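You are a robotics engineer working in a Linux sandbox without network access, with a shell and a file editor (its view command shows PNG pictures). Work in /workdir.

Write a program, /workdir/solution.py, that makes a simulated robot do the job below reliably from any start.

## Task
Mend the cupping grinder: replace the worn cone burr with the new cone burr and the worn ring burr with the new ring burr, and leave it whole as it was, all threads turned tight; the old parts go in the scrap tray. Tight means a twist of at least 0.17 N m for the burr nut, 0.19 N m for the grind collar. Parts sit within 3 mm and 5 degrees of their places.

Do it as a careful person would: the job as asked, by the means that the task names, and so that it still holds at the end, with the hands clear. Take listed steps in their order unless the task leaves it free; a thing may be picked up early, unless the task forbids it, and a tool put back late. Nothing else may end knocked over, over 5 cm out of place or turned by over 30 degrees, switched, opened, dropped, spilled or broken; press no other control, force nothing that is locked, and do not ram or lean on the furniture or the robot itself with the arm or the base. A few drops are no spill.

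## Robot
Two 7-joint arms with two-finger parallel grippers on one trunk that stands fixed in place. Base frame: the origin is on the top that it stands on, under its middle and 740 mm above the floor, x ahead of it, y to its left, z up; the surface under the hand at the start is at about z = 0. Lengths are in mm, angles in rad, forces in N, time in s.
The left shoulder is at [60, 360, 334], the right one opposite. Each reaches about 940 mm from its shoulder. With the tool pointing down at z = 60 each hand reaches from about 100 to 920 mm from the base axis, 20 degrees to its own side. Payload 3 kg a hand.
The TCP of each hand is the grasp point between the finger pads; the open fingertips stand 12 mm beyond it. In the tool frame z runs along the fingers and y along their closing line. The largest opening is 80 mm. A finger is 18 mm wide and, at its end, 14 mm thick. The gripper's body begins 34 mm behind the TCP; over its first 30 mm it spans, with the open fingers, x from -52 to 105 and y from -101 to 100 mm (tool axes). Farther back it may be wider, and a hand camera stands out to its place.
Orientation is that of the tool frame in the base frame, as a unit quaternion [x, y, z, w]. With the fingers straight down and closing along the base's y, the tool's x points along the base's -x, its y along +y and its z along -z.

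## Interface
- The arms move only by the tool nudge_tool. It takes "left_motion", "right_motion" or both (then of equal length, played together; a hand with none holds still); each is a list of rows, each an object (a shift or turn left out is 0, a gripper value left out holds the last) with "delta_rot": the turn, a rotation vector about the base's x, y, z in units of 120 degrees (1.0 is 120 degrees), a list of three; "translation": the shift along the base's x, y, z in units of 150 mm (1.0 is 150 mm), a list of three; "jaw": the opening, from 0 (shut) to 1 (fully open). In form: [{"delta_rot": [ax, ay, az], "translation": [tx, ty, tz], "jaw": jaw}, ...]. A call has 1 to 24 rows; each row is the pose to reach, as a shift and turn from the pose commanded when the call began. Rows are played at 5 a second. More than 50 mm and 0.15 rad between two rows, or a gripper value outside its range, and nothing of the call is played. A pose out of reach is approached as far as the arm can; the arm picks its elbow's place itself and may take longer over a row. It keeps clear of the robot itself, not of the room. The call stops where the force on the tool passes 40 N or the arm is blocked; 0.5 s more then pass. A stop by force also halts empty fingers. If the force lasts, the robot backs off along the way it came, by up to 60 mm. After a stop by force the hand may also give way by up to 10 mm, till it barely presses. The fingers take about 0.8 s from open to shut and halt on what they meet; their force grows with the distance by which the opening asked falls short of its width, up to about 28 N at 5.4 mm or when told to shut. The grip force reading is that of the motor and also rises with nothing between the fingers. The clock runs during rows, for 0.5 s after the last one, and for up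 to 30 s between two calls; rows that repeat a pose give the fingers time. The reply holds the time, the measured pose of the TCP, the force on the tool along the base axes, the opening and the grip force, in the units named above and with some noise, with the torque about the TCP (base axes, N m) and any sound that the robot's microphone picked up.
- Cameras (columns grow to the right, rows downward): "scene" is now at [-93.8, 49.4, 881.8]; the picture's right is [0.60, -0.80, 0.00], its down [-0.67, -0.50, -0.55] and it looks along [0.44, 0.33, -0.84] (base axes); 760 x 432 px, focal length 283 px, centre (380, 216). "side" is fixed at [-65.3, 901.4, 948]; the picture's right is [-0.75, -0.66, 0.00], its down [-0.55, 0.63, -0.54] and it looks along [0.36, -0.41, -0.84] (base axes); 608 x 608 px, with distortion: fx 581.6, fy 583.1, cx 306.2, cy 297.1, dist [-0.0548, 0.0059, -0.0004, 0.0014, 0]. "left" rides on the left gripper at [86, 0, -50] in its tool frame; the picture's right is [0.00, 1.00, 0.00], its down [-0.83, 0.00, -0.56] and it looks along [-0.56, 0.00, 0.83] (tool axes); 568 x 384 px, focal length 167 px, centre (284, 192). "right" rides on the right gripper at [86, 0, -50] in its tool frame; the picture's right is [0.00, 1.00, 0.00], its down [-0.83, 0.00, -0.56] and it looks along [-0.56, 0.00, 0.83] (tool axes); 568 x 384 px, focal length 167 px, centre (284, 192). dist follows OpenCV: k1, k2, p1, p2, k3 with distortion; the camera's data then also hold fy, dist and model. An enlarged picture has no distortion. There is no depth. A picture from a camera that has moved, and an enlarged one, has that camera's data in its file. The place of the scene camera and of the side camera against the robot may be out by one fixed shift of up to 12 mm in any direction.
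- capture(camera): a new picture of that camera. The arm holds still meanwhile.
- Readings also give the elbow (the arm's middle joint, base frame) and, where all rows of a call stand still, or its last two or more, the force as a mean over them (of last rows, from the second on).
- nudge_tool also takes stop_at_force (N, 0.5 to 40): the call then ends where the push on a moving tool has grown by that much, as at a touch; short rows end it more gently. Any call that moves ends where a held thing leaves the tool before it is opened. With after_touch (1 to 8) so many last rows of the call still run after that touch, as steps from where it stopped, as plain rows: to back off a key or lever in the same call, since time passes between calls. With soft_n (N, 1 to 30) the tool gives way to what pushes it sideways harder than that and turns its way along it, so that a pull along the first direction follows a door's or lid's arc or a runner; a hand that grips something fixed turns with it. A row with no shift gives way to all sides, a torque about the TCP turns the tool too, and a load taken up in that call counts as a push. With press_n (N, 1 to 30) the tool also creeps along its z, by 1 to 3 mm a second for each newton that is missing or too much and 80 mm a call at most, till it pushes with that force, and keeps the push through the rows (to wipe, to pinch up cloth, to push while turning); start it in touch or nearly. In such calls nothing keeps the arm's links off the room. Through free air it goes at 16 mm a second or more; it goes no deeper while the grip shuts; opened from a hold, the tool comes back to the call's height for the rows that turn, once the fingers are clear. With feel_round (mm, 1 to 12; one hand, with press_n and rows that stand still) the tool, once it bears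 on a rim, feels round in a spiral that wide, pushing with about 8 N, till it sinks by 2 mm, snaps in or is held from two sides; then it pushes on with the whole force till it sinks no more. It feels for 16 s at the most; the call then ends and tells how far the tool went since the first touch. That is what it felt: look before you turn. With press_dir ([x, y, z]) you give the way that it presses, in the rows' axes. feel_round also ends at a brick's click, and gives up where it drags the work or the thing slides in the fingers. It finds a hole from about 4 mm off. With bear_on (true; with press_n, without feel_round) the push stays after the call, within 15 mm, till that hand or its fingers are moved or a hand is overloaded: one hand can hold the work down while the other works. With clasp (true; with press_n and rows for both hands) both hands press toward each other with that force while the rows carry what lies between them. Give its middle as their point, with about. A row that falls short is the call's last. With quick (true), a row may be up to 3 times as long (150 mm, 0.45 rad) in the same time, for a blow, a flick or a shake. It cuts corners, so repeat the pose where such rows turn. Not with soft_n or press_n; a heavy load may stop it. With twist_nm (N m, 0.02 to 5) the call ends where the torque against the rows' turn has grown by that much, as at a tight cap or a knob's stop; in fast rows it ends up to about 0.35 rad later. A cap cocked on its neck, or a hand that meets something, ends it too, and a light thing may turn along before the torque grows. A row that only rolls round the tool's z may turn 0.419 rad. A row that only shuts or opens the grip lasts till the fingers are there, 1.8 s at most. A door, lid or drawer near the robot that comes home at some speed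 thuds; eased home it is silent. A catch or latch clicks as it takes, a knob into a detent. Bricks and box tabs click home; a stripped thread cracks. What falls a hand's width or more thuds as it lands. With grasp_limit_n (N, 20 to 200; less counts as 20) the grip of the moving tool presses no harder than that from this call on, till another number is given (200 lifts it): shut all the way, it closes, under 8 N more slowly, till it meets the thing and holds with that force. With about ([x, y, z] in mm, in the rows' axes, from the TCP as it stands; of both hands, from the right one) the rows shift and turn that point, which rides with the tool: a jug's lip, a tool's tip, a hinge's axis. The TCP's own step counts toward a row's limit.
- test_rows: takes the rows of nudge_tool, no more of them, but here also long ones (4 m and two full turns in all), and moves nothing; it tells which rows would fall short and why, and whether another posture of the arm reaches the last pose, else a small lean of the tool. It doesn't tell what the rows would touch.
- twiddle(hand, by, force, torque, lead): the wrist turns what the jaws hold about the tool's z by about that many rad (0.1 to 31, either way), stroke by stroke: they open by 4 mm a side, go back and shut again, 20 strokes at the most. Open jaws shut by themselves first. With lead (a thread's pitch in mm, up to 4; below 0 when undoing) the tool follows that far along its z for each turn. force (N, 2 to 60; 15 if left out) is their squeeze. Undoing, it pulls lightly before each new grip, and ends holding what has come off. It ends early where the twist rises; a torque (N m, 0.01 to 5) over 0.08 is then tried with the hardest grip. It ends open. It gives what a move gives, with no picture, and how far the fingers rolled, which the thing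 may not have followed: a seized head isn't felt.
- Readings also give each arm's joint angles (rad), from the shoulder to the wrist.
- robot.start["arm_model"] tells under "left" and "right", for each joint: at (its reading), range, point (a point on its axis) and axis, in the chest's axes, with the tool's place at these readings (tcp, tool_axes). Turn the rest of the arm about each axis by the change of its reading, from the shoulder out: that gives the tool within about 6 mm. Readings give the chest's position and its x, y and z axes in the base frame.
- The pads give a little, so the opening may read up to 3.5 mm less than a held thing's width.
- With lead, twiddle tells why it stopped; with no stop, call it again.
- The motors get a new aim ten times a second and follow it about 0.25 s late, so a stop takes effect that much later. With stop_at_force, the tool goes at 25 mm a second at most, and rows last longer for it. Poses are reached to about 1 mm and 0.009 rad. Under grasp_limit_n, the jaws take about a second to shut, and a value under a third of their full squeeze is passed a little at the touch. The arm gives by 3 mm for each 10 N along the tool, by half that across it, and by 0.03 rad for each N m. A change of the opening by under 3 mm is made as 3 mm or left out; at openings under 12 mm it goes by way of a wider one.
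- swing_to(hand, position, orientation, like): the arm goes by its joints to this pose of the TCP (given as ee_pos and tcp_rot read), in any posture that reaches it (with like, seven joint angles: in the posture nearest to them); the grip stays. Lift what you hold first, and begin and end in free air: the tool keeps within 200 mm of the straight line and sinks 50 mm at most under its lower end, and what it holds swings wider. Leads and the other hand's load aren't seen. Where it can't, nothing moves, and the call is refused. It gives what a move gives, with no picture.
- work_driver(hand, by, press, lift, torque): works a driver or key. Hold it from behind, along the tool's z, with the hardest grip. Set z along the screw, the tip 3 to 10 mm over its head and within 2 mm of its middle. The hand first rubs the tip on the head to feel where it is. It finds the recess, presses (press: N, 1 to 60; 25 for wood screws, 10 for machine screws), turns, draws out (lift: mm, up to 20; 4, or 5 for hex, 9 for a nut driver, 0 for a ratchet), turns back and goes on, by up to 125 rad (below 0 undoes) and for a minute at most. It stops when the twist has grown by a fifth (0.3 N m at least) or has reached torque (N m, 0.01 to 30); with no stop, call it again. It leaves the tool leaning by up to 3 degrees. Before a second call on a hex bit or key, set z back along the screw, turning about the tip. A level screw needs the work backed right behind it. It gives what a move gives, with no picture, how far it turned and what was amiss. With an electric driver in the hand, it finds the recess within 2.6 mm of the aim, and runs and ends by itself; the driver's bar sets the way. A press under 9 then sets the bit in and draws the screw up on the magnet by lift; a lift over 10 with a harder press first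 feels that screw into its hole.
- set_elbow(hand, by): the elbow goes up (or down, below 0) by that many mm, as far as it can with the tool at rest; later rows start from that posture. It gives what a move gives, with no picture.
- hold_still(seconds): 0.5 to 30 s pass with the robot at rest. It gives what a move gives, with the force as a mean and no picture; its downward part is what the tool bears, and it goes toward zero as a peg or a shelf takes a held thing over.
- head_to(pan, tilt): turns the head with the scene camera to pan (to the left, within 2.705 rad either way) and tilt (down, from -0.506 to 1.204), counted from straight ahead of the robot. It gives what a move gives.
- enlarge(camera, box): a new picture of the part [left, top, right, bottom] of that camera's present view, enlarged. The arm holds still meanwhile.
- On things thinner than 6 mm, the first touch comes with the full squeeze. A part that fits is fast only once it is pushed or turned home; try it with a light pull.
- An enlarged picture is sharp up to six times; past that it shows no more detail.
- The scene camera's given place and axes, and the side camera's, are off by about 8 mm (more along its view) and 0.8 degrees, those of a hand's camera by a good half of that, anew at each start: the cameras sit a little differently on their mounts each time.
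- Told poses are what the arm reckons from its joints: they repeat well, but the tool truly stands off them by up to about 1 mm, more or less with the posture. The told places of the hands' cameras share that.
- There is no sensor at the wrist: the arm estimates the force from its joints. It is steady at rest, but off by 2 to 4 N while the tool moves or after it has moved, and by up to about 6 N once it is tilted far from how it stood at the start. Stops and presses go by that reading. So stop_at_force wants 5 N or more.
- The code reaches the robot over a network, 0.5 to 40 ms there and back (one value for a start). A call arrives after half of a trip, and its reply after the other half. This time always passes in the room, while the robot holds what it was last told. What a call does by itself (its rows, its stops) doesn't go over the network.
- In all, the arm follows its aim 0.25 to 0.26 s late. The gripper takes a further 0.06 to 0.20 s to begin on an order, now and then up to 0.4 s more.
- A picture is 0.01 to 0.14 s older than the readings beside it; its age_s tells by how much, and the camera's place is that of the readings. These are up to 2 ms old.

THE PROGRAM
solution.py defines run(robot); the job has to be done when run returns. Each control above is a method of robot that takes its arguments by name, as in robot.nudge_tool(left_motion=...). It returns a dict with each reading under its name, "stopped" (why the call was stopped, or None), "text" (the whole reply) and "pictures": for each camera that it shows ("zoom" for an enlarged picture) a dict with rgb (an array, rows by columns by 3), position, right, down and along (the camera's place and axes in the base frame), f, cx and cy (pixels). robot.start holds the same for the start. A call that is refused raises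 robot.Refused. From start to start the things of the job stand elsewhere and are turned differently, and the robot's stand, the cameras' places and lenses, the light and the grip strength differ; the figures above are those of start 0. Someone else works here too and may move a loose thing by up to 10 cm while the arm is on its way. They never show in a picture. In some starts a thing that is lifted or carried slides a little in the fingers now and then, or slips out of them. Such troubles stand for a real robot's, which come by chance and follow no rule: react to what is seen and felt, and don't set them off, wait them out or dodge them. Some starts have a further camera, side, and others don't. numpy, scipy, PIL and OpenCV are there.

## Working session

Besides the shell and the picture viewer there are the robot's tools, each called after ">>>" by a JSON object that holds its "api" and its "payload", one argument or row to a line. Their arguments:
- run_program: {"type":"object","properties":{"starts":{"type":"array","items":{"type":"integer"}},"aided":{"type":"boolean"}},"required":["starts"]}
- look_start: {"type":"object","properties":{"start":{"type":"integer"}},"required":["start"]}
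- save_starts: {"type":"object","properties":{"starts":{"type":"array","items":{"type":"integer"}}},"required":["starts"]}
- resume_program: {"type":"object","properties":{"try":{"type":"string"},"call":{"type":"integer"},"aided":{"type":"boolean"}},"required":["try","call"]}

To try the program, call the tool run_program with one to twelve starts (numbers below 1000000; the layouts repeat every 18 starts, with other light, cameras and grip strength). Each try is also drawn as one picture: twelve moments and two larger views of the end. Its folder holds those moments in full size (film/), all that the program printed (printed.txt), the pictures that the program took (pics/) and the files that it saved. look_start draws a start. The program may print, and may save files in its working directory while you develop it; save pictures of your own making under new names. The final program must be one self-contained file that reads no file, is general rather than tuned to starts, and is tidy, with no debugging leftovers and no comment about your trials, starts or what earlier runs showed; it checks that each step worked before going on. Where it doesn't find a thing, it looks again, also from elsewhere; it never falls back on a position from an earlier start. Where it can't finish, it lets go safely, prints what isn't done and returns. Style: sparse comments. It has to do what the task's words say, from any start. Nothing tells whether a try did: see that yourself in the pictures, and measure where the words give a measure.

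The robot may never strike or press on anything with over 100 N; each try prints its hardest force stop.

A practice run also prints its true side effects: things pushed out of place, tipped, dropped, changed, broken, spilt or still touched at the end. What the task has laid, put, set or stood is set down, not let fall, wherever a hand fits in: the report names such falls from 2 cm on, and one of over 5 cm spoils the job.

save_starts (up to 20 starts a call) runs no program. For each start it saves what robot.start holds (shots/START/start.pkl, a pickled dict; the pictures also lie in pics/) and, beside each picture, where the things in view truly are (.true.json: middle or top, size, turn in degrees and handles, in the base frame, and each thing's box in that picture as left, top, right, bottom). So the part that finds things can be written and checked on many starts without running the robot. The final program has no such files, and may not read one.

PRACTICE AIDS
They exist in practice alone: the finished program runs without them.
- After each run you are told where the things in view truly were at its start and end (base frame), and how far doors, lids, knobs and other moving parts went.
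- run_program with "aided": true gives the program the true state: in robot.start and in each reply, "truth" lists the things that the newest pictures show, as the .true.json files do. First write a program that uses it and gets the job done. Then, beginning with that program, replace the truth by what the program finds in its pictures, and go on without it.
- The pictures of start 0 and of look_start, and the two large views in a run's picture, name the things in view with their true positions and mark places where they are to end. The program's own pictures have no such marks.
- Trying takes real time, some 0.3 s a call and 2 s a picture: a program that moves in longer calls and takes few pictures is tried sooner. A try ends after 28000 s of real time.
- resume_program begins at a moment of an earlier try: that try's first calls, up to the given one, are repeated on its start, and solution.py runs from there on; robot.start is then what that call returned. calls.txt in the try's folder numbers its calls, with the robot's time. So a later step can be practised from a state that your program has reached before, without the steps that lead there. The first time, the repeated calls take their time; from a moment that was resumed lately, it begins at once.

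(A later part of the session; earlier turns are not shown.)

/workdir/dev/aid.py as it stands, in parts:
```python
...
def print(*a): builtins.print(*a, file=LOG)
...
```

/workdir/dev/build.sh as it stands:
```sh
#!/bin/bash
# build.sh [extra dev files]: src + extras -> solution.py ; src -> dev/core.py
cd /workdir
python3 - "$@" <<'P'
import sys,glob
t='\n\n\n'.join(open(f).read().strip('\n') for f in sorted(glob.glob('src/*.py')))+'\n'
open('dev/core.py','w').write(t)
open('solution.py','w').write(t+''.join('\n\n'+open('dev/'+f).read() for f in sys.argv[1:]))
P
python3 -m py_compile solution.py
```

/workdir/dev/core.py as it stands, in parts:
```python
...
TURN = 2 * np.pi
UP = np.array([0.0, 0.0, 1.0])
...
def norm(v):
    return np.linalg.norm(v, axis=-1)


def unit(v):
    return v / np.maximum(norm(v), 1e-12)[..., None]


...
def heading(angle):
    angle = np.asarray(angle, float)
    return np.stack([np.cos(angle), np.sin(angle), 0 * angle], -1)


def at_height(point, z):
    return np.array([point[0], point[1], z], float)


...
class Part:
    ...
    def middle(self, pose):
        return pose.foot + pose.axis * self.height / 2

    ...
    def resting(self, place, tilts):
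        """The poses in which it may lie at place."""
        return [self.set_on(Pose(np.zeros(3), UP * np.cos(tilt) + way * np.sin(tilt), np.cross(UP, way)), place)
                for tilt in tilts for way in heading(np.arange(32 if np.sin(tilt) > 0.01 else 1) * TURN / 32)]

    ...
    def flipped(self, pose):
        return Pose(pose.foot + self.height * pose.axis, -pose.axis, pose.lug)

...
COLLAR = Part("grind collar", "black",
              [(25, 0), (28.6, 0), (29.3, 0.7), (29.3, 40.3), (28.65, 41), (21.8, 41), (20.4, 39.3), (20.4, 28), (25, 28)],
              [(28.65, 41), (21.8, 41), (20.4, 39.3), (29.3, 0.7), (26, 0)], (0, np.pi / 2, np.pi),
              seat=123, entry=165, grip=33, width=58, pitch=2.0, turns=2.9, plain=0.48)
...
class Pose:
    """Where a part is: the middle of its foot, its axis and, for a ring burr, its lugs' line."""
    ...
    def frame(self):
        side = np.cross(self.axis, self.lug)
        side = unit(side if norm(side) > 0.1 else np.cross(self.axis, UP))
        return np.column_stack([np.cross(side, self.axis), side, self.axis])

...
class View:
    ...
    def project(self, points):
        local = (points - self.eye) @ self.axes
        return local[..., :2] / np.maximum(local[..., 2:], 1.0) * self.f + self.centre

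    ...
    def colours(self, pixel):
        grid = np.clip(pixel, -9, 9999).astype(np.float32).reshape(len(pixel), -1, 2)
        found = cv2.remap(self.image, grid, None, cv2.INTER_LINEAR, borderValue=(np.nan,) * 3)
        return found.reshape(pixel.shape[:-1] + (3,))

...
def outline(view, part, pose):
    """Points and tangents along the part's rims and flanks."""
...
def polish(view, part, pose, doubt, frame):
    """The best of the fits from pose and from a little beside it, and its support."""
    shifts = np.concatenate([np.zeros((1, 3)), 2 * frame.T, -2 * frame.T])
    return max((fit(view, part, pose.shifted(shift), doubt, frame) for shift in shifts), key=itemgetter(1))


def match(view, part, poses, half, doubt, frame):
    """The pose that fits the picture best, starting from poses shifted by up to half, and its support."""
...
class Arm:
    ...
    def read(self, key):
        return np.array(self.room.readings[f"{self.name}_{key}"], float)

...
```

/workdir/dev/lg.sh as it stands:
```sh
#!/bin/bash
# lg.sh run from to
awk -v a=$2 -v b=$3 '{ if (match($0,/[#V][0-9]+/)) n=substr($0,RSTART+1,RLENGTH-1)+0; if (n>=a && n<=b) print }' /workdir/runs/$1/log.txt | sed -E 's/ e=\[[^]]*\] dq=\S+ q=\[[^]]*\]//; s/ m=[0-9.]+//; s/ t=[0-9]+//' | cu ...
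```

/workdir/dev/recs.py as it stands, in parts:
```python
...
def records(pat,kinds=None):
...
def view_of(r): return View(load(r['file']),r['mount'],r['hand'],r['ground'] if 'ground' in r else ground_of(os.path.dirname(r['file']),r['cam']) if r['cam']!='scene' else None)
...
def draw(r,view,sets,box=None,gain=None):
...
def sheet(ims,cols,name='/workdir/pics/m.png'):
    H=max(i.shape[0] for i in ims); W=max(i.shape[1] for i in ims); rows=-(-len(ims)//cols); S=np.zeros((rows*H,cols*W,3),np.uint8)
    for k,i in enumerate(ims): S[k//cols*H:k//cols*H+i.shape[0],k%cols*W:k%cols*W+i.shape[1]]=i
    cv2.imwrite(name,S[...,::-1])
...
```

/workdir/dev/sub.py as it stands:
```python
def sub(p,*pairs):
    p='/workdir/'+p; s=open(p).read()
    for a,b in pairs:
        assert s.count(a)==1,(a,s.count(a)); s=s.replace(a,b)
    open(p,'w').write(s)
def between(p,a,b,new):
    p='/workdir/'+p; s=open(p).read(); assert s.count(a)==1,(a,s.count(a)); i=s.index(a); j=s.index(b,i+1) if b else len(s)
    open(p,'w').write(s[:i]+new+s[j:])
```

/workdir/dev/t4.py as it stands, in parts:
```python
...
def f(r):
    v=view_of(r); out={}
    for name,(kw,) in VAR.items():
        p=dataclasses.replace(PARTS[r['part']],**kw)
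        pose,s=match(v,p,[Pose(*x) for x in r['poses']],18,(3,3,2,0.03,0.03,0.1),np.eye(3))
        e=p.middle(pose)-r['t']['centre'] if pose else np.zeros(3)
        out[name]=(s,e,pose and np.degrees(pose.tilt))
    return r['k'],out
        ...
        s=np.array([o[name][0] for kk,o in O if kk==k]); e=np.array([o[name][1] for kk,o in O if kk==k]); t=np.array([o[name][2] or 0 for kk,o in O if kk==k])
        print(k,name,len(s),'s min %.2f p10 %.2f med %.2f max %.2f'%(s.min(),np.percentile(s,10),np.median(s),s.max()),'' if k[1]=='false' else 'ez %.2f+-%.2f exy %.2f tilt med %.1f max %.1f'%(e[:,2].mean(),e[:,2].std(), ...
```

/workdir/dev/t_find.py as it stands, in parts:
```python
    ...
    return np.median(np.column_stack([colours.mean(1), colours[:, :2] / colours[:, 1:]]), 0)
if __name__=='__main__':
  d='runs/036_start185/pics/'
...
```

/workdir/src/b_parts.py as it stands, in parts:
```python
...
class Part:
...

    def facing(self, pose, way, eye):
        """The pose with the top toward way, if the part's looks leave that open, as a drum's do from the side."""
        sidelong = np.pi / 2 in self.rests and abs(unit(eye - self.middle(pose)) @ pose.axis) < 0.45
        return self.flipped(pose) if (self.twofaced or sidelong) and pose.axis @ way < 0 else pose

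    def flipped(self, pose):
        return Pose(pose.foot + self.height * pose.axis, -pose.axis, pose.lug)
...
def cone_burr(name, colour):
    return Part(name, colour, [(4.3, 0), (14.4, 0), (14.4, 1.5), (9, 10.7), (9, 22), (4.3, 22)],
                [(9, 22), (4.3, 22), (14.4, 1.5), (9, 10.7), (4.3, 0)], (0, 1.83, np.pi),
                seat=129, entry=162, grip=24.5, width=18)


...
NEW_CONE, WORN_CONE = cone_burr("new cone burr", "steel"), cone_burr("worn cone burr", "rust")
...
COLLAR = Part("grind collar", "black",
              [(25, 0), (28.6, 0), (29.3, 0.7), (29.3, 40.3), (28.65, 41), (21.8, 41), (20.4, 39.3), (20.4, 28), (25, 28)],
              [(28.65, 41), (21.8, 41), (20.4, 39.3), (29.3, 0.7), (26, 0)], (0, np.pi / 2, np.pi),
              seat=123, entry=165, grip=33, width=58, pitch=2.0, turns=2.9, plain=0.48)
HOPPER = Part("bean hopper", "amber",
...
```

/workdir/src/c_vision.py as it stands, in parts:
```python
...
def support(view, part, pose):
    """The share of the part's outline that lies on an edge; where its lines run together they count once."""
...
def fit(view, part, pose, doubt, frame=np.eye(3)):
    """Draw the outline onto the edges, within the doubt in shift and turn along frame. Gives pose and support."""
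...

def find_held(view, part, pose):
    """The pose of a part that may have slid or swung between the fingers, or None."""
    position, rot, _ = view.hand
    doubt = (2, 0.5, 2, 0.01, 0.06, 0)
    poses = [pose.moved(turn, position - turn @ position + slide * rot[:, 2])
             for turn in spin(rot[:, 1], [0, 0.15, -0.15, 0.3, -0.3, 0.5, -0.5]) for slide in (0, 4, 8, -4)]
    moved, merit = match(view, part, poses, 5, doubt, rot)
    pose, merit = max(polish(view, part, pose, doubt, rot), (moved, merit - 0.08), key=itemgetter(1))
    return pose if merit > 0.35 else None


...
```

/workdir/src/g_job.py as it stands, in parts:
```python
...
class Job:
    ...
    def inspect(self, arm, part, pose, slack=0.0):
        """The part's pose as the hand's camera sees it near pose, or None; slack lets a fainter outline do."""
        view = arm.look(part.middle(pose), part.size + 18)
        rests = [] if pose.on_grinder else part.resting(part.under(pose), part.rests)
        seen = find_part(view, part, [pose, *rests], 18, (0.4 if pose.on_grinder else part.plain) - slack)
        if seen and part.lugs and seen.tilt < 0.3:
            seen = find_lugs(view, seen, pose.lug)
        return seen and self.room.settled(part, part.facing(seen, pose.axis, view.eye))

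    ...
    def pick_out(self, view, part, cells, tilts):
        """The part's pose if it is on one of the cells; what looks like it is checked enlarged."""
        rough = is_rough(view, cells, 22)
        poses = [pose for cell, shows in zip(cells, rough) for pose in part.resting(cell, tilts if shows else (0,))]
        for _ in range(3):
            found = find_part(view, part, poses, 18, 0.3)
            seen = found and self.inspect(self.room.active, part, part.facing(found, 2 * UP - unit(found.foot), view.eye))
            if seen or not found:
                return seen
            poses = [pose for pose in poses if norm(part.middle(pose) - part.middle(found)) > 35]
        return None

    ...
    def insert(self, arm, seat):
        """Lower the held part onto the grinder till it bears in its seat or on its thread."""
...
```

View /workdir/pics/m.png

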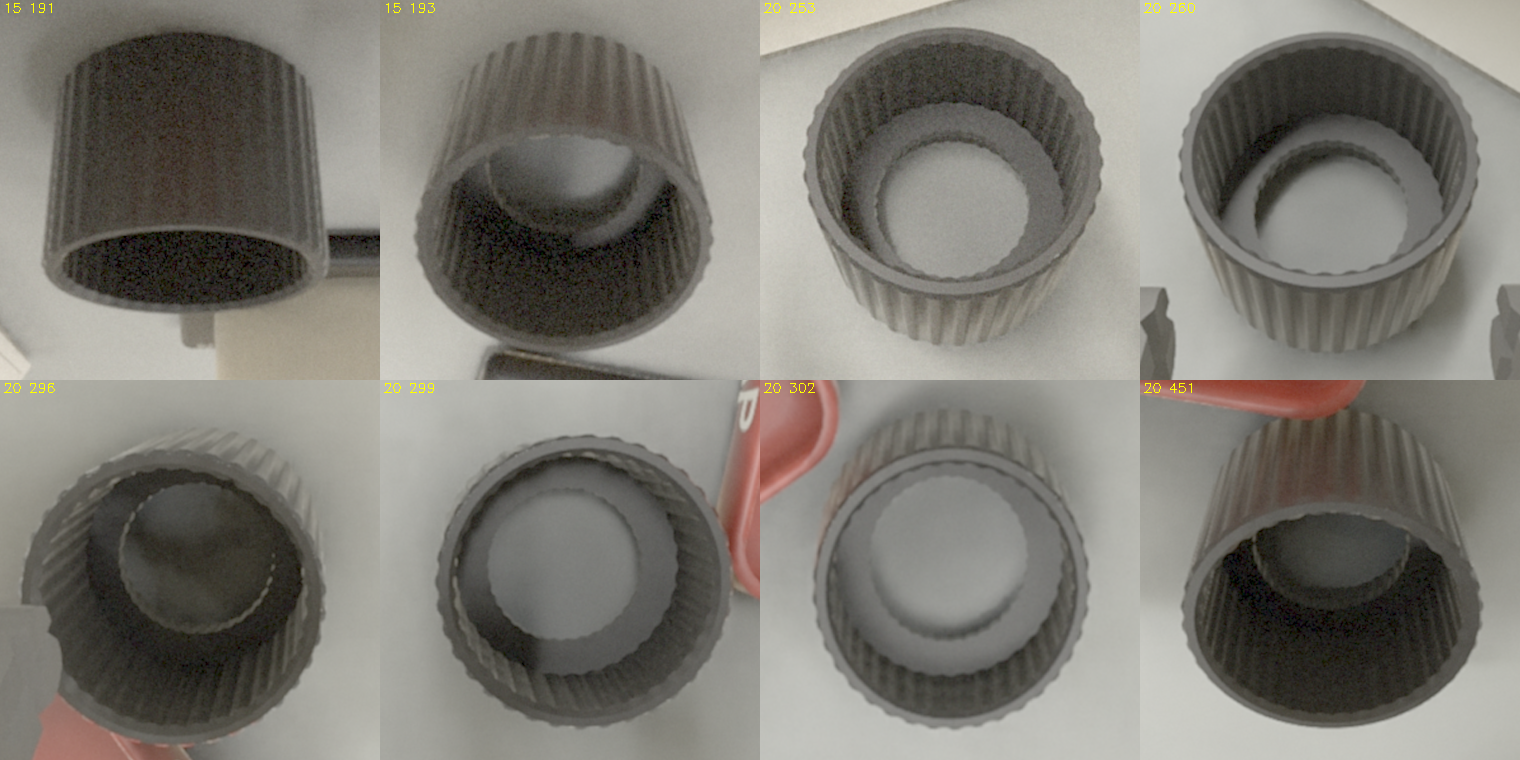

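```bash
cd /workdir/dev; cat > t9.py <<'E'
from recs import *
import dataclasses
want={'500015':(191,193),'500020':(253,260,296,299,302,451)}
seen=set(); V=[]
P=dataclasses.replace(COLLAR,profile=[(25.3,0),(28.4,0),(29.3,0.9),(29.3,40.3),(28.65,41),(21.8,41),(20.4,39.3),(20.4,36.5),(25.3,36.5)],rims=[(28.65,41),(29.3,0.9),(25.3,0)])
for r in records('043_start5000[12][50]',['part']):
    if r['n'] in want.get(r['run'][-6:],()) and (r['run'],r['n']) not in seen:
        seen.add((r['run'],r['n']))
        v=view_of(r); c=np.array(r['t']['centre'],float)
        pose,s=polish(v,P,Pose(at_height(c,41),-UP),(3,3,0.3,0.003,0.003,0.01),np.eye(3))
        print(r['n'],pose.foot,round(s,2)); V.append((r,v,pose))
rs=np.arange(18,31,0.1); zs=np.arange(-2,43,0.25); M=np.zeros((len(zs),len(rs)))
a=np.linspace(0,TURN,90,endpoint=False)
for r,v,pose in V:
    eye=(v.eye-pose.foot)@pose.frame
    for i,z in enumerate(zs):
        loc=rs[:,None,None]*heading(a)+z*UP
        pts=loc@pose.frame.T+pose.foot
        tg=heading(a+np.pi/2)@pose.frame.T
        px=v.project(pts); al=unit(v.project(pts+0.05*tg)-px); n=al[...,::-1]*[1,-1]
        g=norm(np.nan_to_num(np.sqrt(v.colours(px+n)+8)-np.sqrt(v.colours(px-n)+8)))
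        t=(0-z)/(eye[2]-z); at0=norm((loc+(eye-loc)*t)[...,:2]); ok=(at0<25)|(z<2)
        M[i]+=(np.sqrt(g)*ok).sum(1)/(ok.sum(1)+15)
from scipy.ndimage import maximum_filter
pk=np.argwhere((M==maximum_filter(M,(13,9))))
for i,j in sorted(pk,key=lambda x:-M[tuple(x)])[:12]: print('r %.1f z %.2f  %.2f'%(rs[j],zs[i],M[i,j]))
cv2.imwrite('/workdir/pics/m.png',cv2.resize(np.uint8(255*(M-M.min())/np.ptp(M)),None,fx=4,fy=4,interpolation=0))
E
OMP_NUM_THREADS=1 python3 t9.py
```

```text
191 [416.49  64.65  38.98] 0.53
193 [417.34  62.04  40.93] 0.45
253 [465.72 -12.29  40.99] 0.5
260 [465.49 -13.73  41.01] 0.49
296 [155.62  92.61  41.  ] 0.5
299 [155.99  93.16  40.98] 0.58
302 [156.85  92.7   42.98] 0.62
451 [157.36  92.77  40.91] 0.52
r 28.6 z -1.00  9.19
r 26.6 z -1.25  7.61
r 25.3 z 0.25  6.23
r 18.0 z 27.00  5.20
r 25.3 z 26.25  4.56
r 18.0 z 30.25  4.42
r 19.5 z 36.50  4.16
r 23.3 z 18.50  3.98
r 24.2 z 4.25  3.76
r 19.7 z 16.75  3.59
r 18.0 z 40.00  3.52
r 21.0 z 11.50  3.52
```

```bash
cd /workdir/dev; cat > t9.py <<'E'
from recs import *
import dataclasses
from scipy.optimize import minimize
want={'500015':(191,193),'500020':(253,260,296,299,302,451)}
seen=set(); V=[]
def mk(x):
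    ro,ri,zs,rw,rh=x
    return dataclasses.replace(COLLAR,profile=[(ri,0),(ro,0),(29.3,0.7),(29.3,40.3),(28.65,41),(21.8,41),(20.4,39.3),(20.4,zs),(ri,zs)],rims=[(28.65,41),(ro,0),(ri,0),(rw,zs),(rh,zs)])
for r in records('043_start5000[12][50]',['part']):
    if r['n'] in want.get(r['run'][-6:],()) and (r['run'],r['n']) not in seen:
        seen.add((r['run'],r['n'])); V.append((r,view_of(r)))
def score(x,show=False):
    P=mk(x); S=[]; ims=[]
    for r,v in V:
        c=np.array(r['t']['centre'],float)
        pose,s=polish(v,P,Pose(at_height(c,41.5),-UP),(3,3,1,0.003,0.003,0.01),np.eye(3)); S.append(s)
        if show: print(r['n'],pose.foot,round(s,2)); ims.append(draw(r,v,[(outline(v,P,pose)[0],(0,255,0))],(c,42),0.45))
    if show: sheet(ims,4)
    return np.mean(S)
x=np.array([28.6,26.4,36.5,26,20.4]); best=score(x)
for it in range(2):
  for k,ds in enumerate([(-.4,-.2,.2,.4),(-.8,-.4,-.2,.2,.4),(-2,-1,-.5,.5,1,2),(-.6,-.3,.3,.6),(-.6,-.3,.3,.6)]):
    x0=x.copy()
    for d in ds:
        y=x0.copy(); y[k]+=d; s=score(y)
        if s>best: best,x=s,y
    print(x,best)
score(x,True)
E
OMP_NUM_THREADS=1 python3 t9.py
```

```text
[28.4 26.4 36.5 26.  20.4] 0.5007249593020646
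[28.4 26.6 36.5 26.  20.4] 0.5343402493682179
[28.4 26.6 36.5 26.  20.4] 0.5343402493682179
[28.4 26.6 36.5 25.4 20.4] 0.5451702591236294
[28.4 26.6 36.5 25.4 21. ] 0.5566250215988127
[28.6 26.6 36.5 25.4 21. ] 0.5680564445726619
[28.6 26.6 36.5 25.4 21. ] 0.5680564445726619
[28.6 26.6 37.5 25.4 21. ] 0.5765650353639187
[28.6 26.6 37.5 24.8 21. ] 0.5871942791520455
[28.6 26.6 37.5 24.8 21.6] 0.5880656055619191
191 [417.18  61.74  41.28] 0.68
193 [417.33  62.21  42.15] 0.6
253 [465.75 -12.48  41.99] 0.61
260 [465.46 -13.74  42.46] 0.74
296 [155.46  92.7   41.99] 0.43
299 [155.98  93.13  41.97] 0.46
302 [156.66  92.82  43.29] 0.56
451 [156.36  92.94  41.23] 0.61
```

View /workdir/pics/m.png

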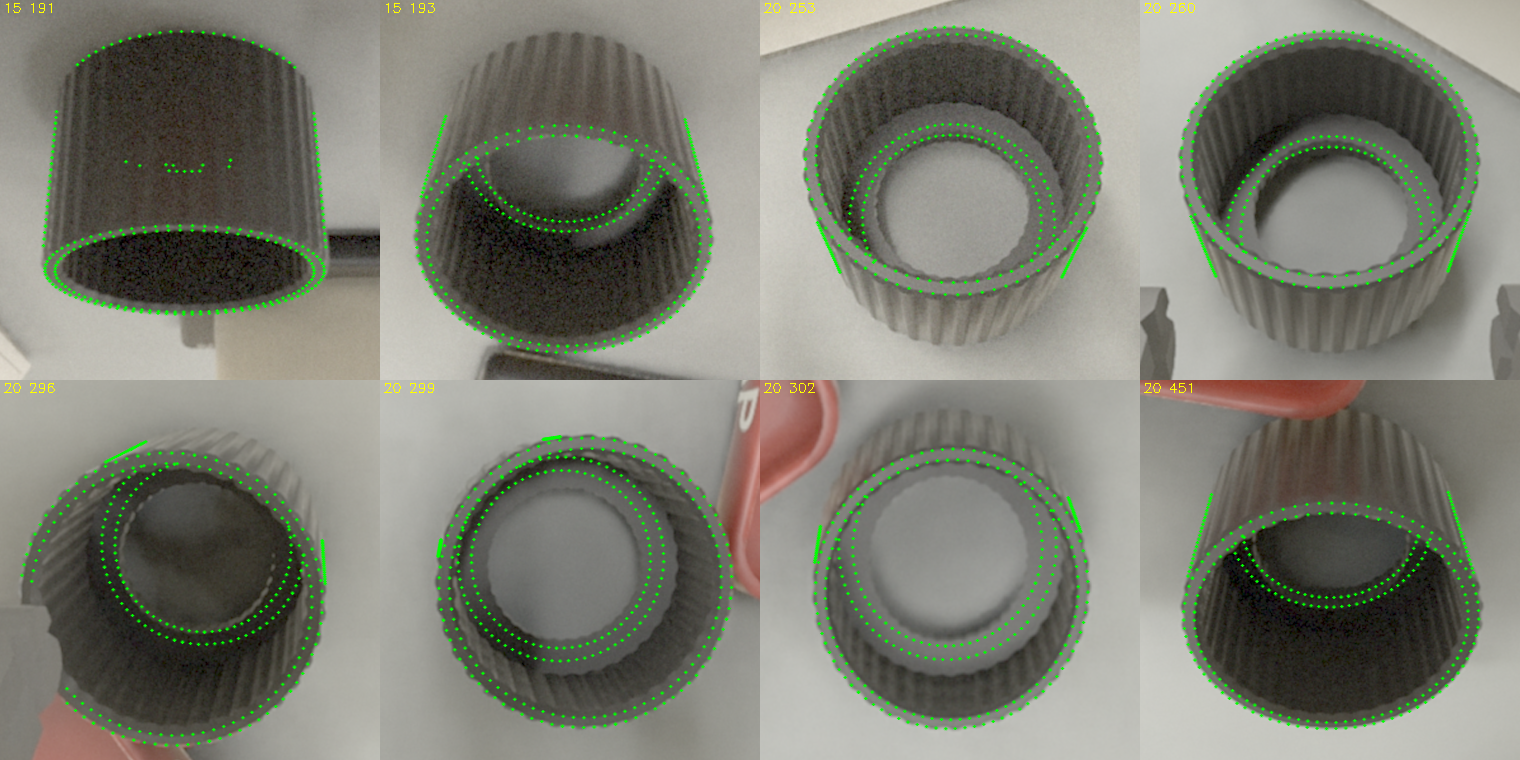

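```bash
cd /workdir/dev; cat > t10.py <<'E'
from recs import *
import collections,dataclasses,random,multiprocessing as mp
def prof(h,ri=25.4,rb=26.5): return [(rb,0),(28.6,0),(29.3,0.7),(29.3,h-.7),(28.65,h),(21.8,h),(20.4,h-1.7),(20.4,31),(18,31),(18,28),(ri,28),(ri,1.3)]
VAR={'old':{},
 'A41':dict(profile=prof(41),rims=[(28.65,41),(21.8,41),(20.4,39.3),(28.6,0),(26.5,0),(25.4,28),(18,28)]),
 'A42':dict(profile=prof(42),rims=[(28.65,42),(21.8,42),(20.4,40.3),(28.6,0),(26.5,0),(25.4,28),(18,28)]),
 'B42':dict(profile=prof(42),rims=[(28.65,42),(21.8,42),(20.4,40.3),(28.6,0),(26.5,0),(25.4,28),(18,28),(18,31)]),
 'C42':dict(profile=prof(42),rims=[(28.65,42),(21.8,42),(20.4,40.3),(29.3,0.7),(26.5,0),(25.4,28),(18,28)]),
}
R=[]; seen=set()
for r in records('0[34]*',['part']):
    if 'collar' in r['part'] and r['cam']!='scene' and r['half']==18 and r['need']>0.31 and r['poses'] and r['run']>='038' and 'ground' in r:
        t=r['t']; near=t and min(norm(np.array(t['centre'])[:2]-p[:2]) for p in r['places'])<25
        if near: k='inv' if (t['tilt'] or 0)>100 else 'lying' if (t['tilt'] or 0)>50 else 'grinder' if t['centre'][2]>100 else 'table'
        elif t and r['s']>0.3: k='false'
        else: continue
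        r['k']=k; R.append(r)
random.seed(0); random.shuffle(R); G=collections.defaultdict(list)
for r in R:
    if len(G[r['k']])<24: G[r['k']].append(r)
R=[r for k in G for r in G[k]]
def f(r):
    v=view_of(r); out={}
    for name,kw in VAR.items():
        p=dataclasses.replace(COLLAR,**kw); c=np.array(r['t']['centre'],float)
        poses=[Pose(*x) for x in r['poses']] if r['k'] in('false','grinder') else p.resting(at_height(c,0),p.rests)
        pose,s=match(v,p,poses,18,(3,3,2,0.03,0.03,0.1),np.eye(3))
        e=p.middle(pose)-c if pose else np.zeros(3)
        s2=polish(v,p,p.flipped(pose),(3,3,2,0.03,0.03,0.1),np.eye(3))[1] if pose else 0
        out[name]=(s,e,pose and np.degrees(pose.tilt),s2)
    return r['k'],out
if __name__=='__main__':
  with mp.Pool(2) as P: O=P.map(f,R)
  for k in sorted(G):
    for name in VAR:
        s=np.array([o[name][0] for kk,o in O if kk==k]); e=np.array([o[name][1] for kk,o in O if kk==k]); t=np.array([o[name][2] or 0 for kk,o in O if kk==k]); d=s-np.array([o[name][3] for kk,o in O if kk==k])
        want={'inv':180,'lying':90}.get(k,0)
        print(k,name,len(s),'s min %.2f p10 %.2f med %.2f max %.2f'%(s.min(),np.percentile(s,10),np.median(s),s.max()),'' if k=='false' else 'ez %.2f+-%.2f exy %.2f wrong %d lead min %.2f med %.2f'%(np.median(e[:,2]),e[:,2].std(),np.median(norm(e[:,:2])),(abs(t-want)>10).sum(),d.min(),np.median(d)))
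E
OMP_NUM_THREADS=1 python3 t10.py
```

```text
false old 23 s min 0.32 p10 0.32 med 0.34 max 0.57 
false A41 23 s min 0.28 p10 0.29 med 0.35 max 0.53 
false A42 23 s min 0.27 p10 0.29 med 0.34 max 0.54 
false B42 23 s min 0.24 p10 0.28 med 0.34 max 0.54 
false C42 23 s min 0.00 p10 0.27 med 0.34 max 0.51 
grinder old 24 s min 0.54 p10 0.57 med 0.65 max 0.74 ez 0.01+-0.20 exy 0.61 wrong 0 lead min 0.16 med 0.28
grinder A41 24 s min 0.46 p10 0.53 med 0.59 max 0.72 ez 0.19+-0.22 exy 0.71 wrong 0 lead min 0.11 med 0.23
grinder A42 24 s min 0.45 p10 0.52 med 0.59 max 0.71 ez -0.37+-0.26 exy 0.65 wrong 0 lead min 0.10 med 0.21
grinder B42 24 s min 0.47 p10 0.53 med 0.60 max 0.69 ez -0.34+-0.26 exy 0.65 wrong 0 lead min 0.10 med 0.22
grinder C42 24 s min 0.45 p10 0.48 med 0.55 max 0.64 ez -0.50+-0.28 exy 0.72 wrong 0 lead min 0.12 med 0.21
inv old 10 s min 0.41 p10 0.42 med 0.53 max 0.69 ez -0.51+-1.25 exy 1.11 wrong 6 lead min -0.04 med 0.05
inv A41 10 s min 0.47 p10 0.48 med 0.66 max 0.79 ez 1.09+-0.74 exy 0.88 wrong 0 lead min 0.02 med 0.19
inv A42 10 s min 0.47 p10 0.49 med 0.65 max 0.74 ez 0.34+-1.04 exy 0.86 wrong 0 lead min 0.00 med 0.19
inv B42 10 s min 0.46 p10 0.49 med 0.66 max 0.74 ez 0.35+-1.14 exy 0.86 wrong 0 lead min -0.03 med 0.19
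inv C42 10 s min 0.44 p10 0.46 med 0.60 max 0.73 ez -0.23+-1.08 exy 0.88 wrong 3 lead min -0.09 med 0.12
lying old 24 s min 0.56 p10 0.61 med 0.78 max 0.87 ez 0.51+-0.53 exy 1.41 wrong 0 lead min -0.00 med 0.10
lying A41 24 s min 0.55 p10 0.61 med 0.82 max 0.90 ez 0.52+-0.50 exy 1.35 wrong 0 lead min -0.00 med 0.12
lying A42 24 s min 0.49 p10 0.57 med 0.63 max 0.91 ez 0.07+-1.35 exy 1.49 wrong 0 lead min -0.07 med 0.02
lying B42 24 s min 0.50 p10 0.56 med 0.63 max 0.91 ez 0.03+-1.35 exy 1.49 wrong 0 lead min -0.07 med 0.02
lying C42 24 s min 0.51 p10 0.52 med 0.65 max 0.89 ez -0.07+-1.30 exy 1.36 wrong 0 lead min -0.07 med 0.05
table old 24 s min 0.53 p10 0.56 med 0.65 max 0.79 ez -0.33+-0.43 exy 0.80 wrong 0 lead min 0.13 med 0.30
table A41 24 s min 0.51 p10 0.53 med 0.61 max 0.75 ez -0.27+-0.40 exy 0.87 wrong 0 lead min 0.18 med 0.27
table A42 24 s min 0.49 p10 0.52 med 0.59 max 0.73 ez -0.91+-0.43 exy 0.82 wrong 0 lead min 0.16 med 0.25
table B42 24 s min 0.50 p10 0.51 med 0.58 max 0.69 ez -0.94+-0.46 exy 0.73 wrong 0 lead min 0.15 med 0.23
table C42 24 s min 0.50 p10 0.51 med 0.59 max 0.72 ez -1.12+-0.45 exy 0.83 wrong 0 lead min 0.17 med 0.27
```

```bash
cd /workdir/dev; python3 - <<'E'
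import re
t=open('t10.py').read()
a=t.index("VAR={"); b=t.index("R=[]; seen")
t=t[:a]+"""T=[(28.65,41),(21.8,41),(20.4,39.3)]
VAR={
 'D':dict(profile=prof(41),rims=T+[(29.3,0.7),(28.6,0),(26.5,0),(25.4,28),(18,28)]),
 'E':dict(profile=prof(41),rims=T+[(28.6,0),(26.5,0),(25.4,28),(18,28),(18,31)]),
 'F':dict(profile=prof(41),rims=T+[(28.6,0),(26.5,0),(25.4,28)]),
 'G':dict(profile=prof(41),rims=T+[(28.6,0),(26.5,0),(25.4,1.3),(25.4,28),(18,28),(18,31)]),
}
"""+t[b:]
open('t10.py','w').write(t)
E
OMP_NUM_THREADS=1 python3 t10.py
```

```text
false D 23 s min 0.00 p10 0.27 med 0.33 max 0.53 
false E 23 s min 0.24 p10 0.29 med 0.35 max 0.53 
false F 23 s min 0.24 p10 0.29 med 0.35 max 0.53 
false G 23 s min 0.00 p10 0.25 med 0.33 max 0.53 
grinder D 24 s min 0.48 p10 0.52 med 0.58 max 0.70 ez 0.07+-0.23 exy 0.67 wrong 0 lead min 0.11 med 0.22
grinder E 24 s min 0.47 p10 0.54 med 0.60 max 0.72 ez 0.13+-0.22 exy 0.69 wrong 0 lead min 0.10 med 0.23
grinder F 24 s min 0.49 p10 0.56 med 0.63 max 0.75 ez 0.19+-0.23 exy 0.63 wrong 0 lead min 0.13 med 0.24
grinder G 24 s min 0.48 p10 0.54 med 0.61 max 0.72 ez 0.13+-0.20 exy 0.67 wrong 0 lead min 0.11 med 0.28
inv D 10 s min 0.45 p10 0.47 med 0.61 max 0.70 ez 0.32+-0.72 exy 0.93 wrong 2 lead min 0.02 med 0.13
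inv E 10 s min 0.47 p10 0.48 med 0.66 max 0.79 ez 1.08+-0.87 exy 0.81 wrong 0 lead min 0.01 med 0.18
inv F 10 s min 0.49 p10 0.51 med 0.71 max 0.81 ez 1.18+-1.00 exy 0.88 wrong 2 lead min 0.02 med 0.17
inv G 10 s min 0.45 p10 0.48 med 0.63 max 0.81 ez 0.77+-0.89 exy 0.84 wrong 0 lead min -0.02 med 0.16
lying D 24 s min 0.57 p10 0.58 med 0.73 max 0.88 ez 0.46+-0.47 exy 1.33 wrong 0 lead min -0.09 med 0.09
lying E 24 s min 0.60 p10 0.64 med 0.82 max 0.90 ez 0.52+-0.50 exy 1.33 wrong 0 lead min -0.00 med 0.10
lying F 24 s min 0.56 p10 0.64 med 0.82 max 0.90 ez 0.51+-0.50 exy 1.35 wrong 0 lead min -0.00 med 0.08
lying G 24 s min 0.59 p10 0.63 med 0.79 max 0.90 ez 0.30+-0.55 exy 1.34 wrong 0 lead min -0.00 med 0.10
table D 24 s min 0.52 p10 0.54 med 0.61 max 0.74 ez -0.35+-0.40 exy 0.81 wrong 0 lead min 0.16 med 0.25
table E 24 s min 0.51 p10 0.56 med 0.63 max 0.75 ez -0.28+-0.56 exy 0.82 wrong 0 lead min 0.16 med 0.28
table F 24 s min 0.53 p10 0.55 med 0.65 max 0.77 ez -0.26+-0.42 exy 0.85 wrong 0 lead min 0.18 med 0.29
table G 24 s min 0.52 p10 0.57 med 0.63 max 0.76 ez -0.31+-0.55 exy 0.80 wrong 0 lead min 0.22 med 0.34
```

```bash
cd /workdir; python3 - <<'E'
import sys; sys.path.insert(0,'dev')
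from sub import *
sub('src/b_parts.py',
("""              [(25, 0), (28.6, 0), (29.3, 0.7), (29.3, 40.3), (28.65, 41), (21.8, 41), (20.4, 39.3), (20.4, 28), (25, 28)],
              [(28.65, 41), (21.8, 41), (20.4, 39.3), (29.3, 0.7), (26, 0)], (0, np.pi / 2, np.pi),
""","""              [(26.5, 0), (28.6, 0), (29.3, 0.7), (29.3, 40.3), (28.65, 41), (21.8, 41), (20.4, 39.3), (20.4, 31),
               (18, 31), (18, 28), (25.4, 28), (25.4, 1.3)],
              [(28.65, 41), (21.8, 41), (20.4, 39.3), (18, 31), (28.6, 0), (26.5, 0), (25.4, 28), (18, 28)],
              (0, np.pi / 2, np.pi),
"""),
('''    def facing(self, pose, way, eye):
        """The pose with the top toward way, if the part's looks leave that open, as a drum's do from the side."""
        sidelong = np.pi / 2 in self.rests and abs(unit(eye - self.middle(pose)) @ pose.axis) < 0.45
        return self.flipped(pose) if (self.twofaced or sidelong) and pose.axis @ way < 0 else pose

''',''))
sub('src/c_vision.py',
('''def find_held(view''','''def facing(view, part, pose, way):
    """The pose with the top toward way, if the picture leaves that open, as it does for a drum seen from the side."""
    if pose.axis @ way > 0:
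        return pose
    flipped, merit = fit(view, part, part.flipped(pose), (1, 1, 1, 0, 0, 0))
    return flipped if part.twofaced or merit > support(view, part, pose) - 0.06 else pose


def find_held(view'''))
sub('src/g_job.py',
("part.facing(seen, pose.axis, view.eye))","facing(view, part, seen, pose.axis))"),
("part.facing(found, 2 * UP - unit(found.foot), view.eye))","facing(view, part, found, 2 * UP - unit(found.foot)))"))
E
dev/build.sh; cd dev; cat > t9.py <<'E'
from recs import *
ims=[]
for r in records('043_start500019',['part']):
    if r['n'] in (110,191,274,276,298,282,300,307) and r['poses'] and len(r['poses'])==35:
        v=view_of(r); c=np.array(r['t']['centre'],float)
        pose,s=polish(v,NEW_CONE,Pose(at_height(c,22),-UP),(3,3,1,0.003,0.003,0.01),np.eye(3))
        p2,s2=polish(v,NEW_CONE,Pose(at_height(c,0),UP),(3,3,1,0.003,0.003,0.01),np.eye(3)); print(r['n'],s,s2)
        ims.append(draw(r,v,[(outline(v,NEW_CONE,pose)[0],(0,255,0))],(c,25),0.8))
sheet(ims,4)
E
OMP_NUM_THREADS=1 python3 t9.py
```

```text
110 0.5023636140181993 0.20734633780553022
191 0.4956578949249107 0.2403668913836782
274 0.33727644079104574 0.4837610474035241
276 0.5280219530346069 0.22384073762241355
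282 0.8318687442457039 0.45468531943311347
298 0.34457852877561806 0.5603994714554172
300 0.7506325529425264 0.4680345753412908
307 0.8474638131558444 0.3094763064628302
```

View /workdir/pics/m.png

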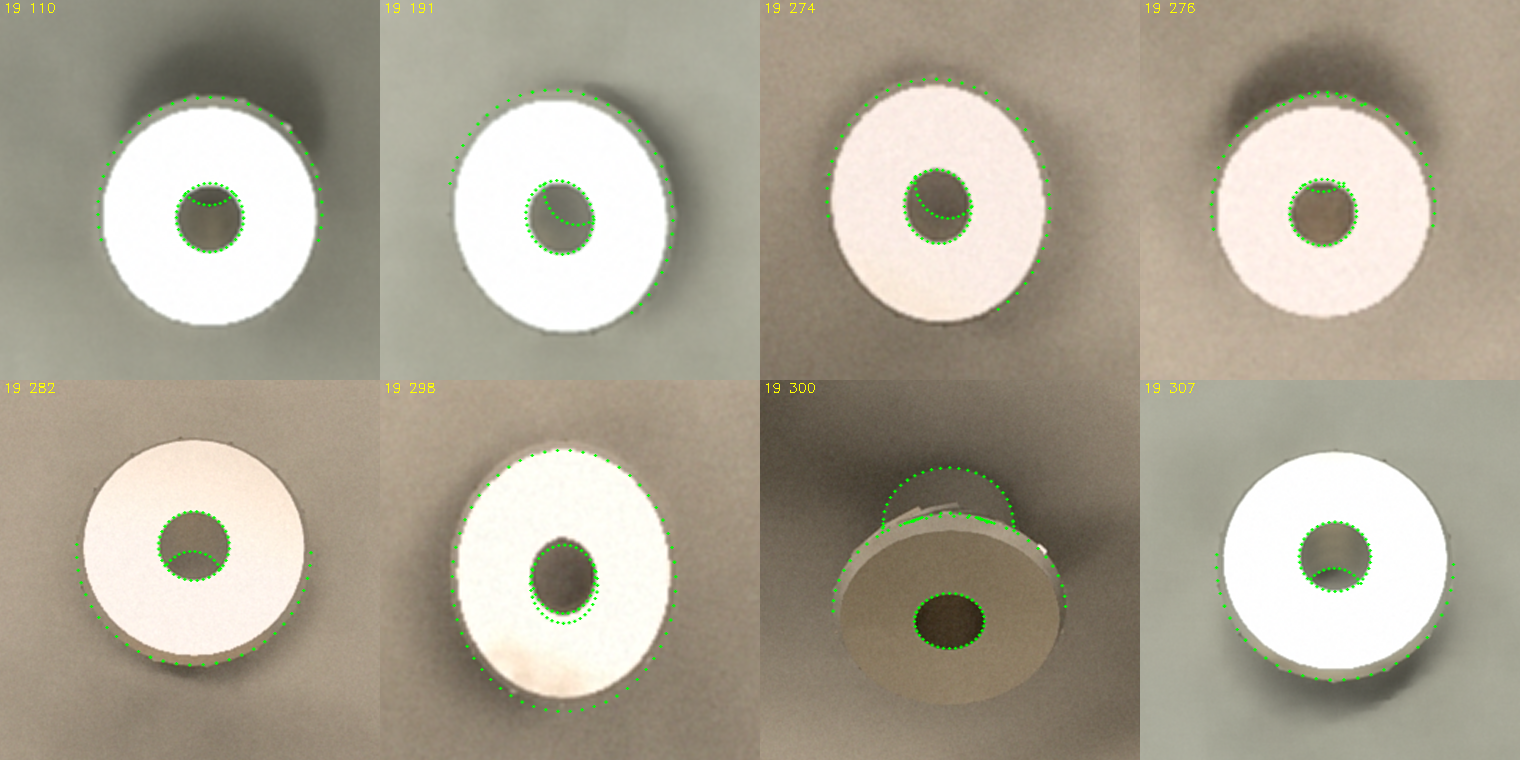

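```bash
cd /workdir/dev; python3 - <<'E'
t=open('t10.py').read()
a=t.index("T=[(28.65"); b=t.index("R=[]; seen")
t=t[:a]+"""def V(r,z=1.5,rb=14.4): return dict(profile=[(4.3,0),(r,0),(rb,z),(9,10.7),(9,22),(4.3,22)],rims=[(9,22),(4.3,22),(rb,z),(9,10.7),(r,0),(4.3,0)])
VAR={'old':{},'a':V(13.4),'b':V(13.6),'c':V(13.5,1.8),'d':V(13.5,2.2,14.4)}
"""+t[b:]
t=t.replace("'collar' in r['part']","'cone' in r['part']").replace("replace(COLLAR,","replace(PARTS[r['part']],").replace("'lying':90","'lying':105").replace("at_height(c,0),p.rests","at_height(c,4*(r['part'][0]=='w')),p.rests")
open('t11.py','w').write(t)
E
OMP_NUM_THREADS=1 python3 t11.py
```

```text
false old 24 s min 0.30 p10 0.30 med 0.35 max 0.48 
false a 24 s min 0.25 p10 0.29 med 0.32 max 0.41 
false b 24 s min 0.25 p10 0.28 med 0.32 max 0.40 
false c 24 s min 0.26 p10 0.28 med 0.32 max 0.44 
false d 24 s min 0.25 p10 0.27 med 0.32 max 0.47 
grinder old 24 s min 0.67 p10 0.72 med 0.78 max 0.83 ez 0.74+-0.38 exy 0.90 wrong 0 lead min 0.25 med 0.34
grinder a 24 s min 0.66 p10 0.71 med 0.77 max 0.83 ez 0.68+-0.37 exy 0.83 wrong 0 lead min 0.26 med 0.36
grinder b 24 s min 0.67 p10 0.71 med 0.77 max 0.81 ez 0.67+-0.38 exy 0.80 wrong 0 lead min 0.27 med 0.34
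grinder c 24 s min 0.66 p10 0.71 med 0.77 max 0.82 ez 0.68+-0.30 exy 0.89 wrong 0 lead min 0.28 med 0.34
grinder d 24 s min 0.65 p10 0.70 med 0.75 max 0.81 ez 0.58+-0.30 exy 0.90 wrong 0 lead min 0.24 med 0.34
inv old 24 s min 0.35 p10 0.46 med 0.73 max 0.90 ez 0.10+-1.15 exy 1.19 wrong 16 lead min -0.37 med 0.31
inv a 24 s min 0.55 p10 0.59 med 0.75 max 0.93 ez 0.88+-1.35 exy 1.10 wrong 13 lead min 0.11 med 0.35
inv b 24 s min 0.56 p10 0.60 med 0.73 max 0.90 ez 0.03+-0.96 exy 1.10 wrong 12 lead min 0.01 med 0.34
inv c 24 s min 0.54 p10 0.62 med 0.78 max 0.90 ez 0.56+-1.09 exy 1.05 wrong 12 lead min 0.06 med 0.37
inv d 24 s min 0.54 p10 0.62 med 0.80 max 0.90 ez 0.70+-0.93 exy 1.11 wrong 12 lead min 0.07 med 0.38
table old 24 s min 0.52 p10 0.69 med 0.85 max 0.93 ez 0.30+-1.18 exy 1.08 wrong 0 lead min 0.11 med 0.38
table a 24 s min 0.52 p10 0.69 med 0.85 max 0.92 ez 0.43+-1.18 exy 1.17 wrong 0 lead min 0.17 med 0.47
table b 24 s min 0.52 p10 0.69 med 0.85 max 0.92 ez 0.39+-1.27 exy 1.16 wrong 0 lead min 0.16 med 0.47
table c 24 s min 0.53 p10 0.69 med 0.84 max 0.91 ez 0.52+-1.22 exy 1.14 wrong 0 lead min 0.17 med 0.46
table d 24 s min 0.53 p10 0.68 med 0.83 max 0.90 ez 0.54+-1.01 exy 1.18 wrong 0 lead min 0.16 med 0.44
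```

```bash
cd /workdir; python3 - <<'E'
import sys; sys.path.insert(0,'dev')
from sub import *
sub('src/b_parts.py',
("""[(4.3, 0), (14.4, 0), (14.4, 1.5), (9, 10.7), (9, 22), (4.3, 22)],
                [(9, 22), (4.3, 22), (14.4, 1.5), (9, 10.7), (4.3, 0)], ""","""[(4.3, 0), (13.5, 0), (14.4, 1.8), (9, 10.7), (9, 22), (4.3, 22)],
                [(9, 22), (4.3, 22), (14.4, 1.8), (9, 10.7), (13.5, 0), (4.3, 0)], """))
E
dev/build.sh; for f in runs/*/log.txt; do awk -v f=$f '/^(take|install|remove|scrap|insert|lay_aside|set_down|unscrew|screw_on|shift) /{ if ($1=="take") p=$0; s=$1 } /TROUBLE.*slipped/{ print f, s, p; }' $f; done | sed -E "s/runs.//; s/.log.txt//; s/ #.*//; s/take \[//" | awk '{k=$1; sub(/.*start/,"",k); if (!(k $2 $3 $4 in seen)) print; seen[k $2 $3 $4]=1}' | column -c 200; ls runs | wc -l
```

```text
226bash: column: command not found
```

```bash
cd /workdir; for f in runs/*/log.txt; do awk -v f=$f '/^(take|install|remove|scrap|insert|lay_aside|set_down|unscrew|screw_on|shift) /{ if ($1=="take") p=$0; s=$1 } /TROUBLE.*slipped/{ print f, s, p; }' $f; done | sed -E "s/runs.//; s/.log.txt//; s/ #.*//; s/take \[//; s/, ''\]//" | paste - - | cut -c1-160; ls runs/*/log.txt | wc -l
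```

```text
026_start54 unscrew 'grind collar'	026_start54 take 'new cone burr'
028_start82 insert 'burr nut'	028_start84 unscrew 'grind collar'
029_start82 take 'burr nut'	029_start82 unscrew 'burr nut'
031_start106 lay_aside 'new ring burr'	031_start121 take 'new cone burr'
032_start142 lay_aside 'burr nut'	032_start142 take 'new ring burr'
033_start175 take 'hopper lid'	034_start163 take 'worn cone burr'
034_start163 insert 'new cone burr'	034_start172 unscrew 'grind collar'
034_start172 lay_aside 'burr nut'	034_start172 take 'worn cone burr'
038_start185 insert 'burr nut'	038_start400016 take 'new cone burr'
038_start400020 take 'burr nut'	038_start400021 take 'worn cone burr'
038_start400022 insert 'new cone burr'	038_start400022 take 'new ring burr'
039_start400032 insert 'grind collar'	040_start500001 lay_aside 'new ring burr'
040_start500002 lay_aside 'new ring burr'	040_start500002 insert 'hopper lid'
040_start500009 take 'worn ring burr'	040_start500009 lay_aside 'burr nut'
043_start500016 lay_aside 'new ring burr'	
184
```

```bash
cd /workdir; grep -E "^search|TWIN|recover|TROUBLE" runs/043_start500023/log.txt | cut -c1-100 | head; awk '/TWIN/{f=1} f' runs/043_start500023/log.txt | grep -E "^  V.*new ring" | awk '{ if (match($0,/err=\[[^]]*\]/)) { split(substr($0,RSTART+5,RLENGTH-6),e," "); near=(e[1]^2+e[2]^2<400) } else if (!($0 ~ /n=3[45] /)) near=0; if (near) print }' | sed -E 's/truth=.*err/err/' | cut -c1-120 | head -12; echo; dev/lg.sh 043_start500017 150 180 | grep -E "^  V|TROUBLE|^[a-z]" | sed -E 's/truth=/T=/' | cut -c1-170 | head -20
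```

```text
search ['', '[306.4 48.7 0.0]'] #38 real=99 cpu=8
TWIN tilt 1.566489077400708
search ['', '[439.2 -94.1 22.0]'] #76 real=210 cpu=19
  V141 new ring burr n=570 half=18 s=0.49/0.3 got=[397.5 -138.6 21.5] tilt=90 err=[9.5 11.4 -0.5]
  V142 new ring burr n=35 half=18 s=0.69/0.52 got=[388.6 -150.0 21.6] tilt=90 err=[0.6 -0.0 -0.4]
  V144 new ring burr n=35 half=18 s=0.77/0.52 got=[388.6 -150.3 21.9] tilt=90 err=[0.6 -0.3 -0.1]
  V148 new ring burr n=35 half=18 s=0.67/0.47000000000000003 got=[387.9 -149.1 22.0] tilt=89 err=[-0.1 0.9 0.0]
  V156 new ring burr n=35 half=18 s=0.91/0.47000000000000003 got=[387.3 -150.8 22.4] tilt=90 err=[-0.7 -0.8 0.4]
  V162 held new ring burr s=0.93 moved=[0.1 -0.3 -0.3] tilt=89.8 (was 89.9) err=[0.8 -1.0 -0.8] [388.0 -150.0 72.0] yaw=
  V165 held new ring burr s=0.68 moved=[0.5 0.2 0.6] tilt=4.1 (was 4.0) err=[0.6 -0.5 0.1] [403.0 -168.0 56.0] yaw=-135 
  V171 new ring burr n=35 half=18 s=0.93/0.47000000000000003 got=[386.7 -150.9 11.1] tilt=0 err=[-0.3 0.1 0.1]
  V174 new ring burr n=35 half=18 s=0.87/0.47000000000000003 got=[386.7 -151.4 11.0] tilt=0 err=[-0.3 -0.4 0.0]
  V180 held new ring burr s=0.85 moved=[0.8 0.7 0.0] tilt=0.2 (was 0.0) err=[0.2 1.3 0.2] [386.0 -151.0 61.0] yaw=-135 t
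  V182 held new ring burr s=0.84 moved=[0.0 0.3 -0.0] tilt=0.3 (was 0.2) err=[0.3 0.4 -0.1] [386.0 -151.0 61.0] yaw=-150
  V188 new ring burr n=35 half=18 s=0.91/0.47000000000000003 got=[386.1 -151.5 10.8] tilt=0 err=[0.1 -0.5 -0.2]

  V155 held new ring burr s=0.85 moved=[-0.3 0.3 -0.3] tilt=90.0 (was 90.0) err=[0.4 0.8 -0.2] [436.0 -270.0 72.0] yaw=61 tilt=90 lug=-119
lay_aside ['right', '', ''] #155 real=500 cpu=62
  V159 held new ring burr s=0.68 moved=[-0.4 -0.1 -0.2] tilt=90.3 (was 90.5) err=[0.1 0.3 -0.8] [296.0 291.0 71.0] yaw=135 tilt=90 lug=-45
set_down ['right', '[296.2 290.9 0.0]'] #159 real=523 cpu=67
  V165 new ring burr n=35 half=18 s=0.78/0.47000000000000003 got=[291.2 295.7 22.4] tilt=90 T=[291.0 295.0 22.0] yaw=135 tilt=90 err=[0.2 0.7 0.4]
take ['new ring burr', ''] #165 real=535 cpu=67
recover ['new ring burr'] #169 real=567 cpu=85
search ['', '[299.0 303.5 22.1]'] #171 real=584 cpu=85
  V172 new ring burr n=451 half=18 s=0.33/0.3 got=[298.6 406.8 10.8] tilt=0 T=[291.0 295.0 22.0] yaw=135 tilt=90 err=[7.6 111.8 -11.2]
  V173 new ring burr n=35 half=18 s=0.28/0.52 got=None T=[291.0 295.0 22.0] yaw=135 tilt=90 err=
  V172 new ring burr n=380 half=18 s=0.25/0.3 got=None T=[291.0 295.0 22.0] yaw=135 tilt=90 err=
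  V176 new ring burr n=1120 half=18 s=0.70/0.3 got=[290.9 296.3 21.6] tilt=90 T=[291.0 295.0 22.0] yaw=135 tilt=90 err=[-0.1 1.3 -0.4]
  V177 new ring burr n=35 half=18 s=0.77/0.52 got=[291.1 296.5 22.1] tilt=90 T=[291.0 295.0 22.0] yaw=135 tilt=90 err=[0.1 1.5 0.1]
confirm ['new ring burr', ''] #177 real=608 cpu=93
  V179 new ring burr n=35 half=18 s=0.79/0.52 got=[290.7 297.2 21.4] tilt=90 T=[291.0 295.0 22.0] yaw=135 tilt=90 err=[-0.3 2.2 -0.6]
take ['new ring burr', ''] #179 real=611 cpu=93
```

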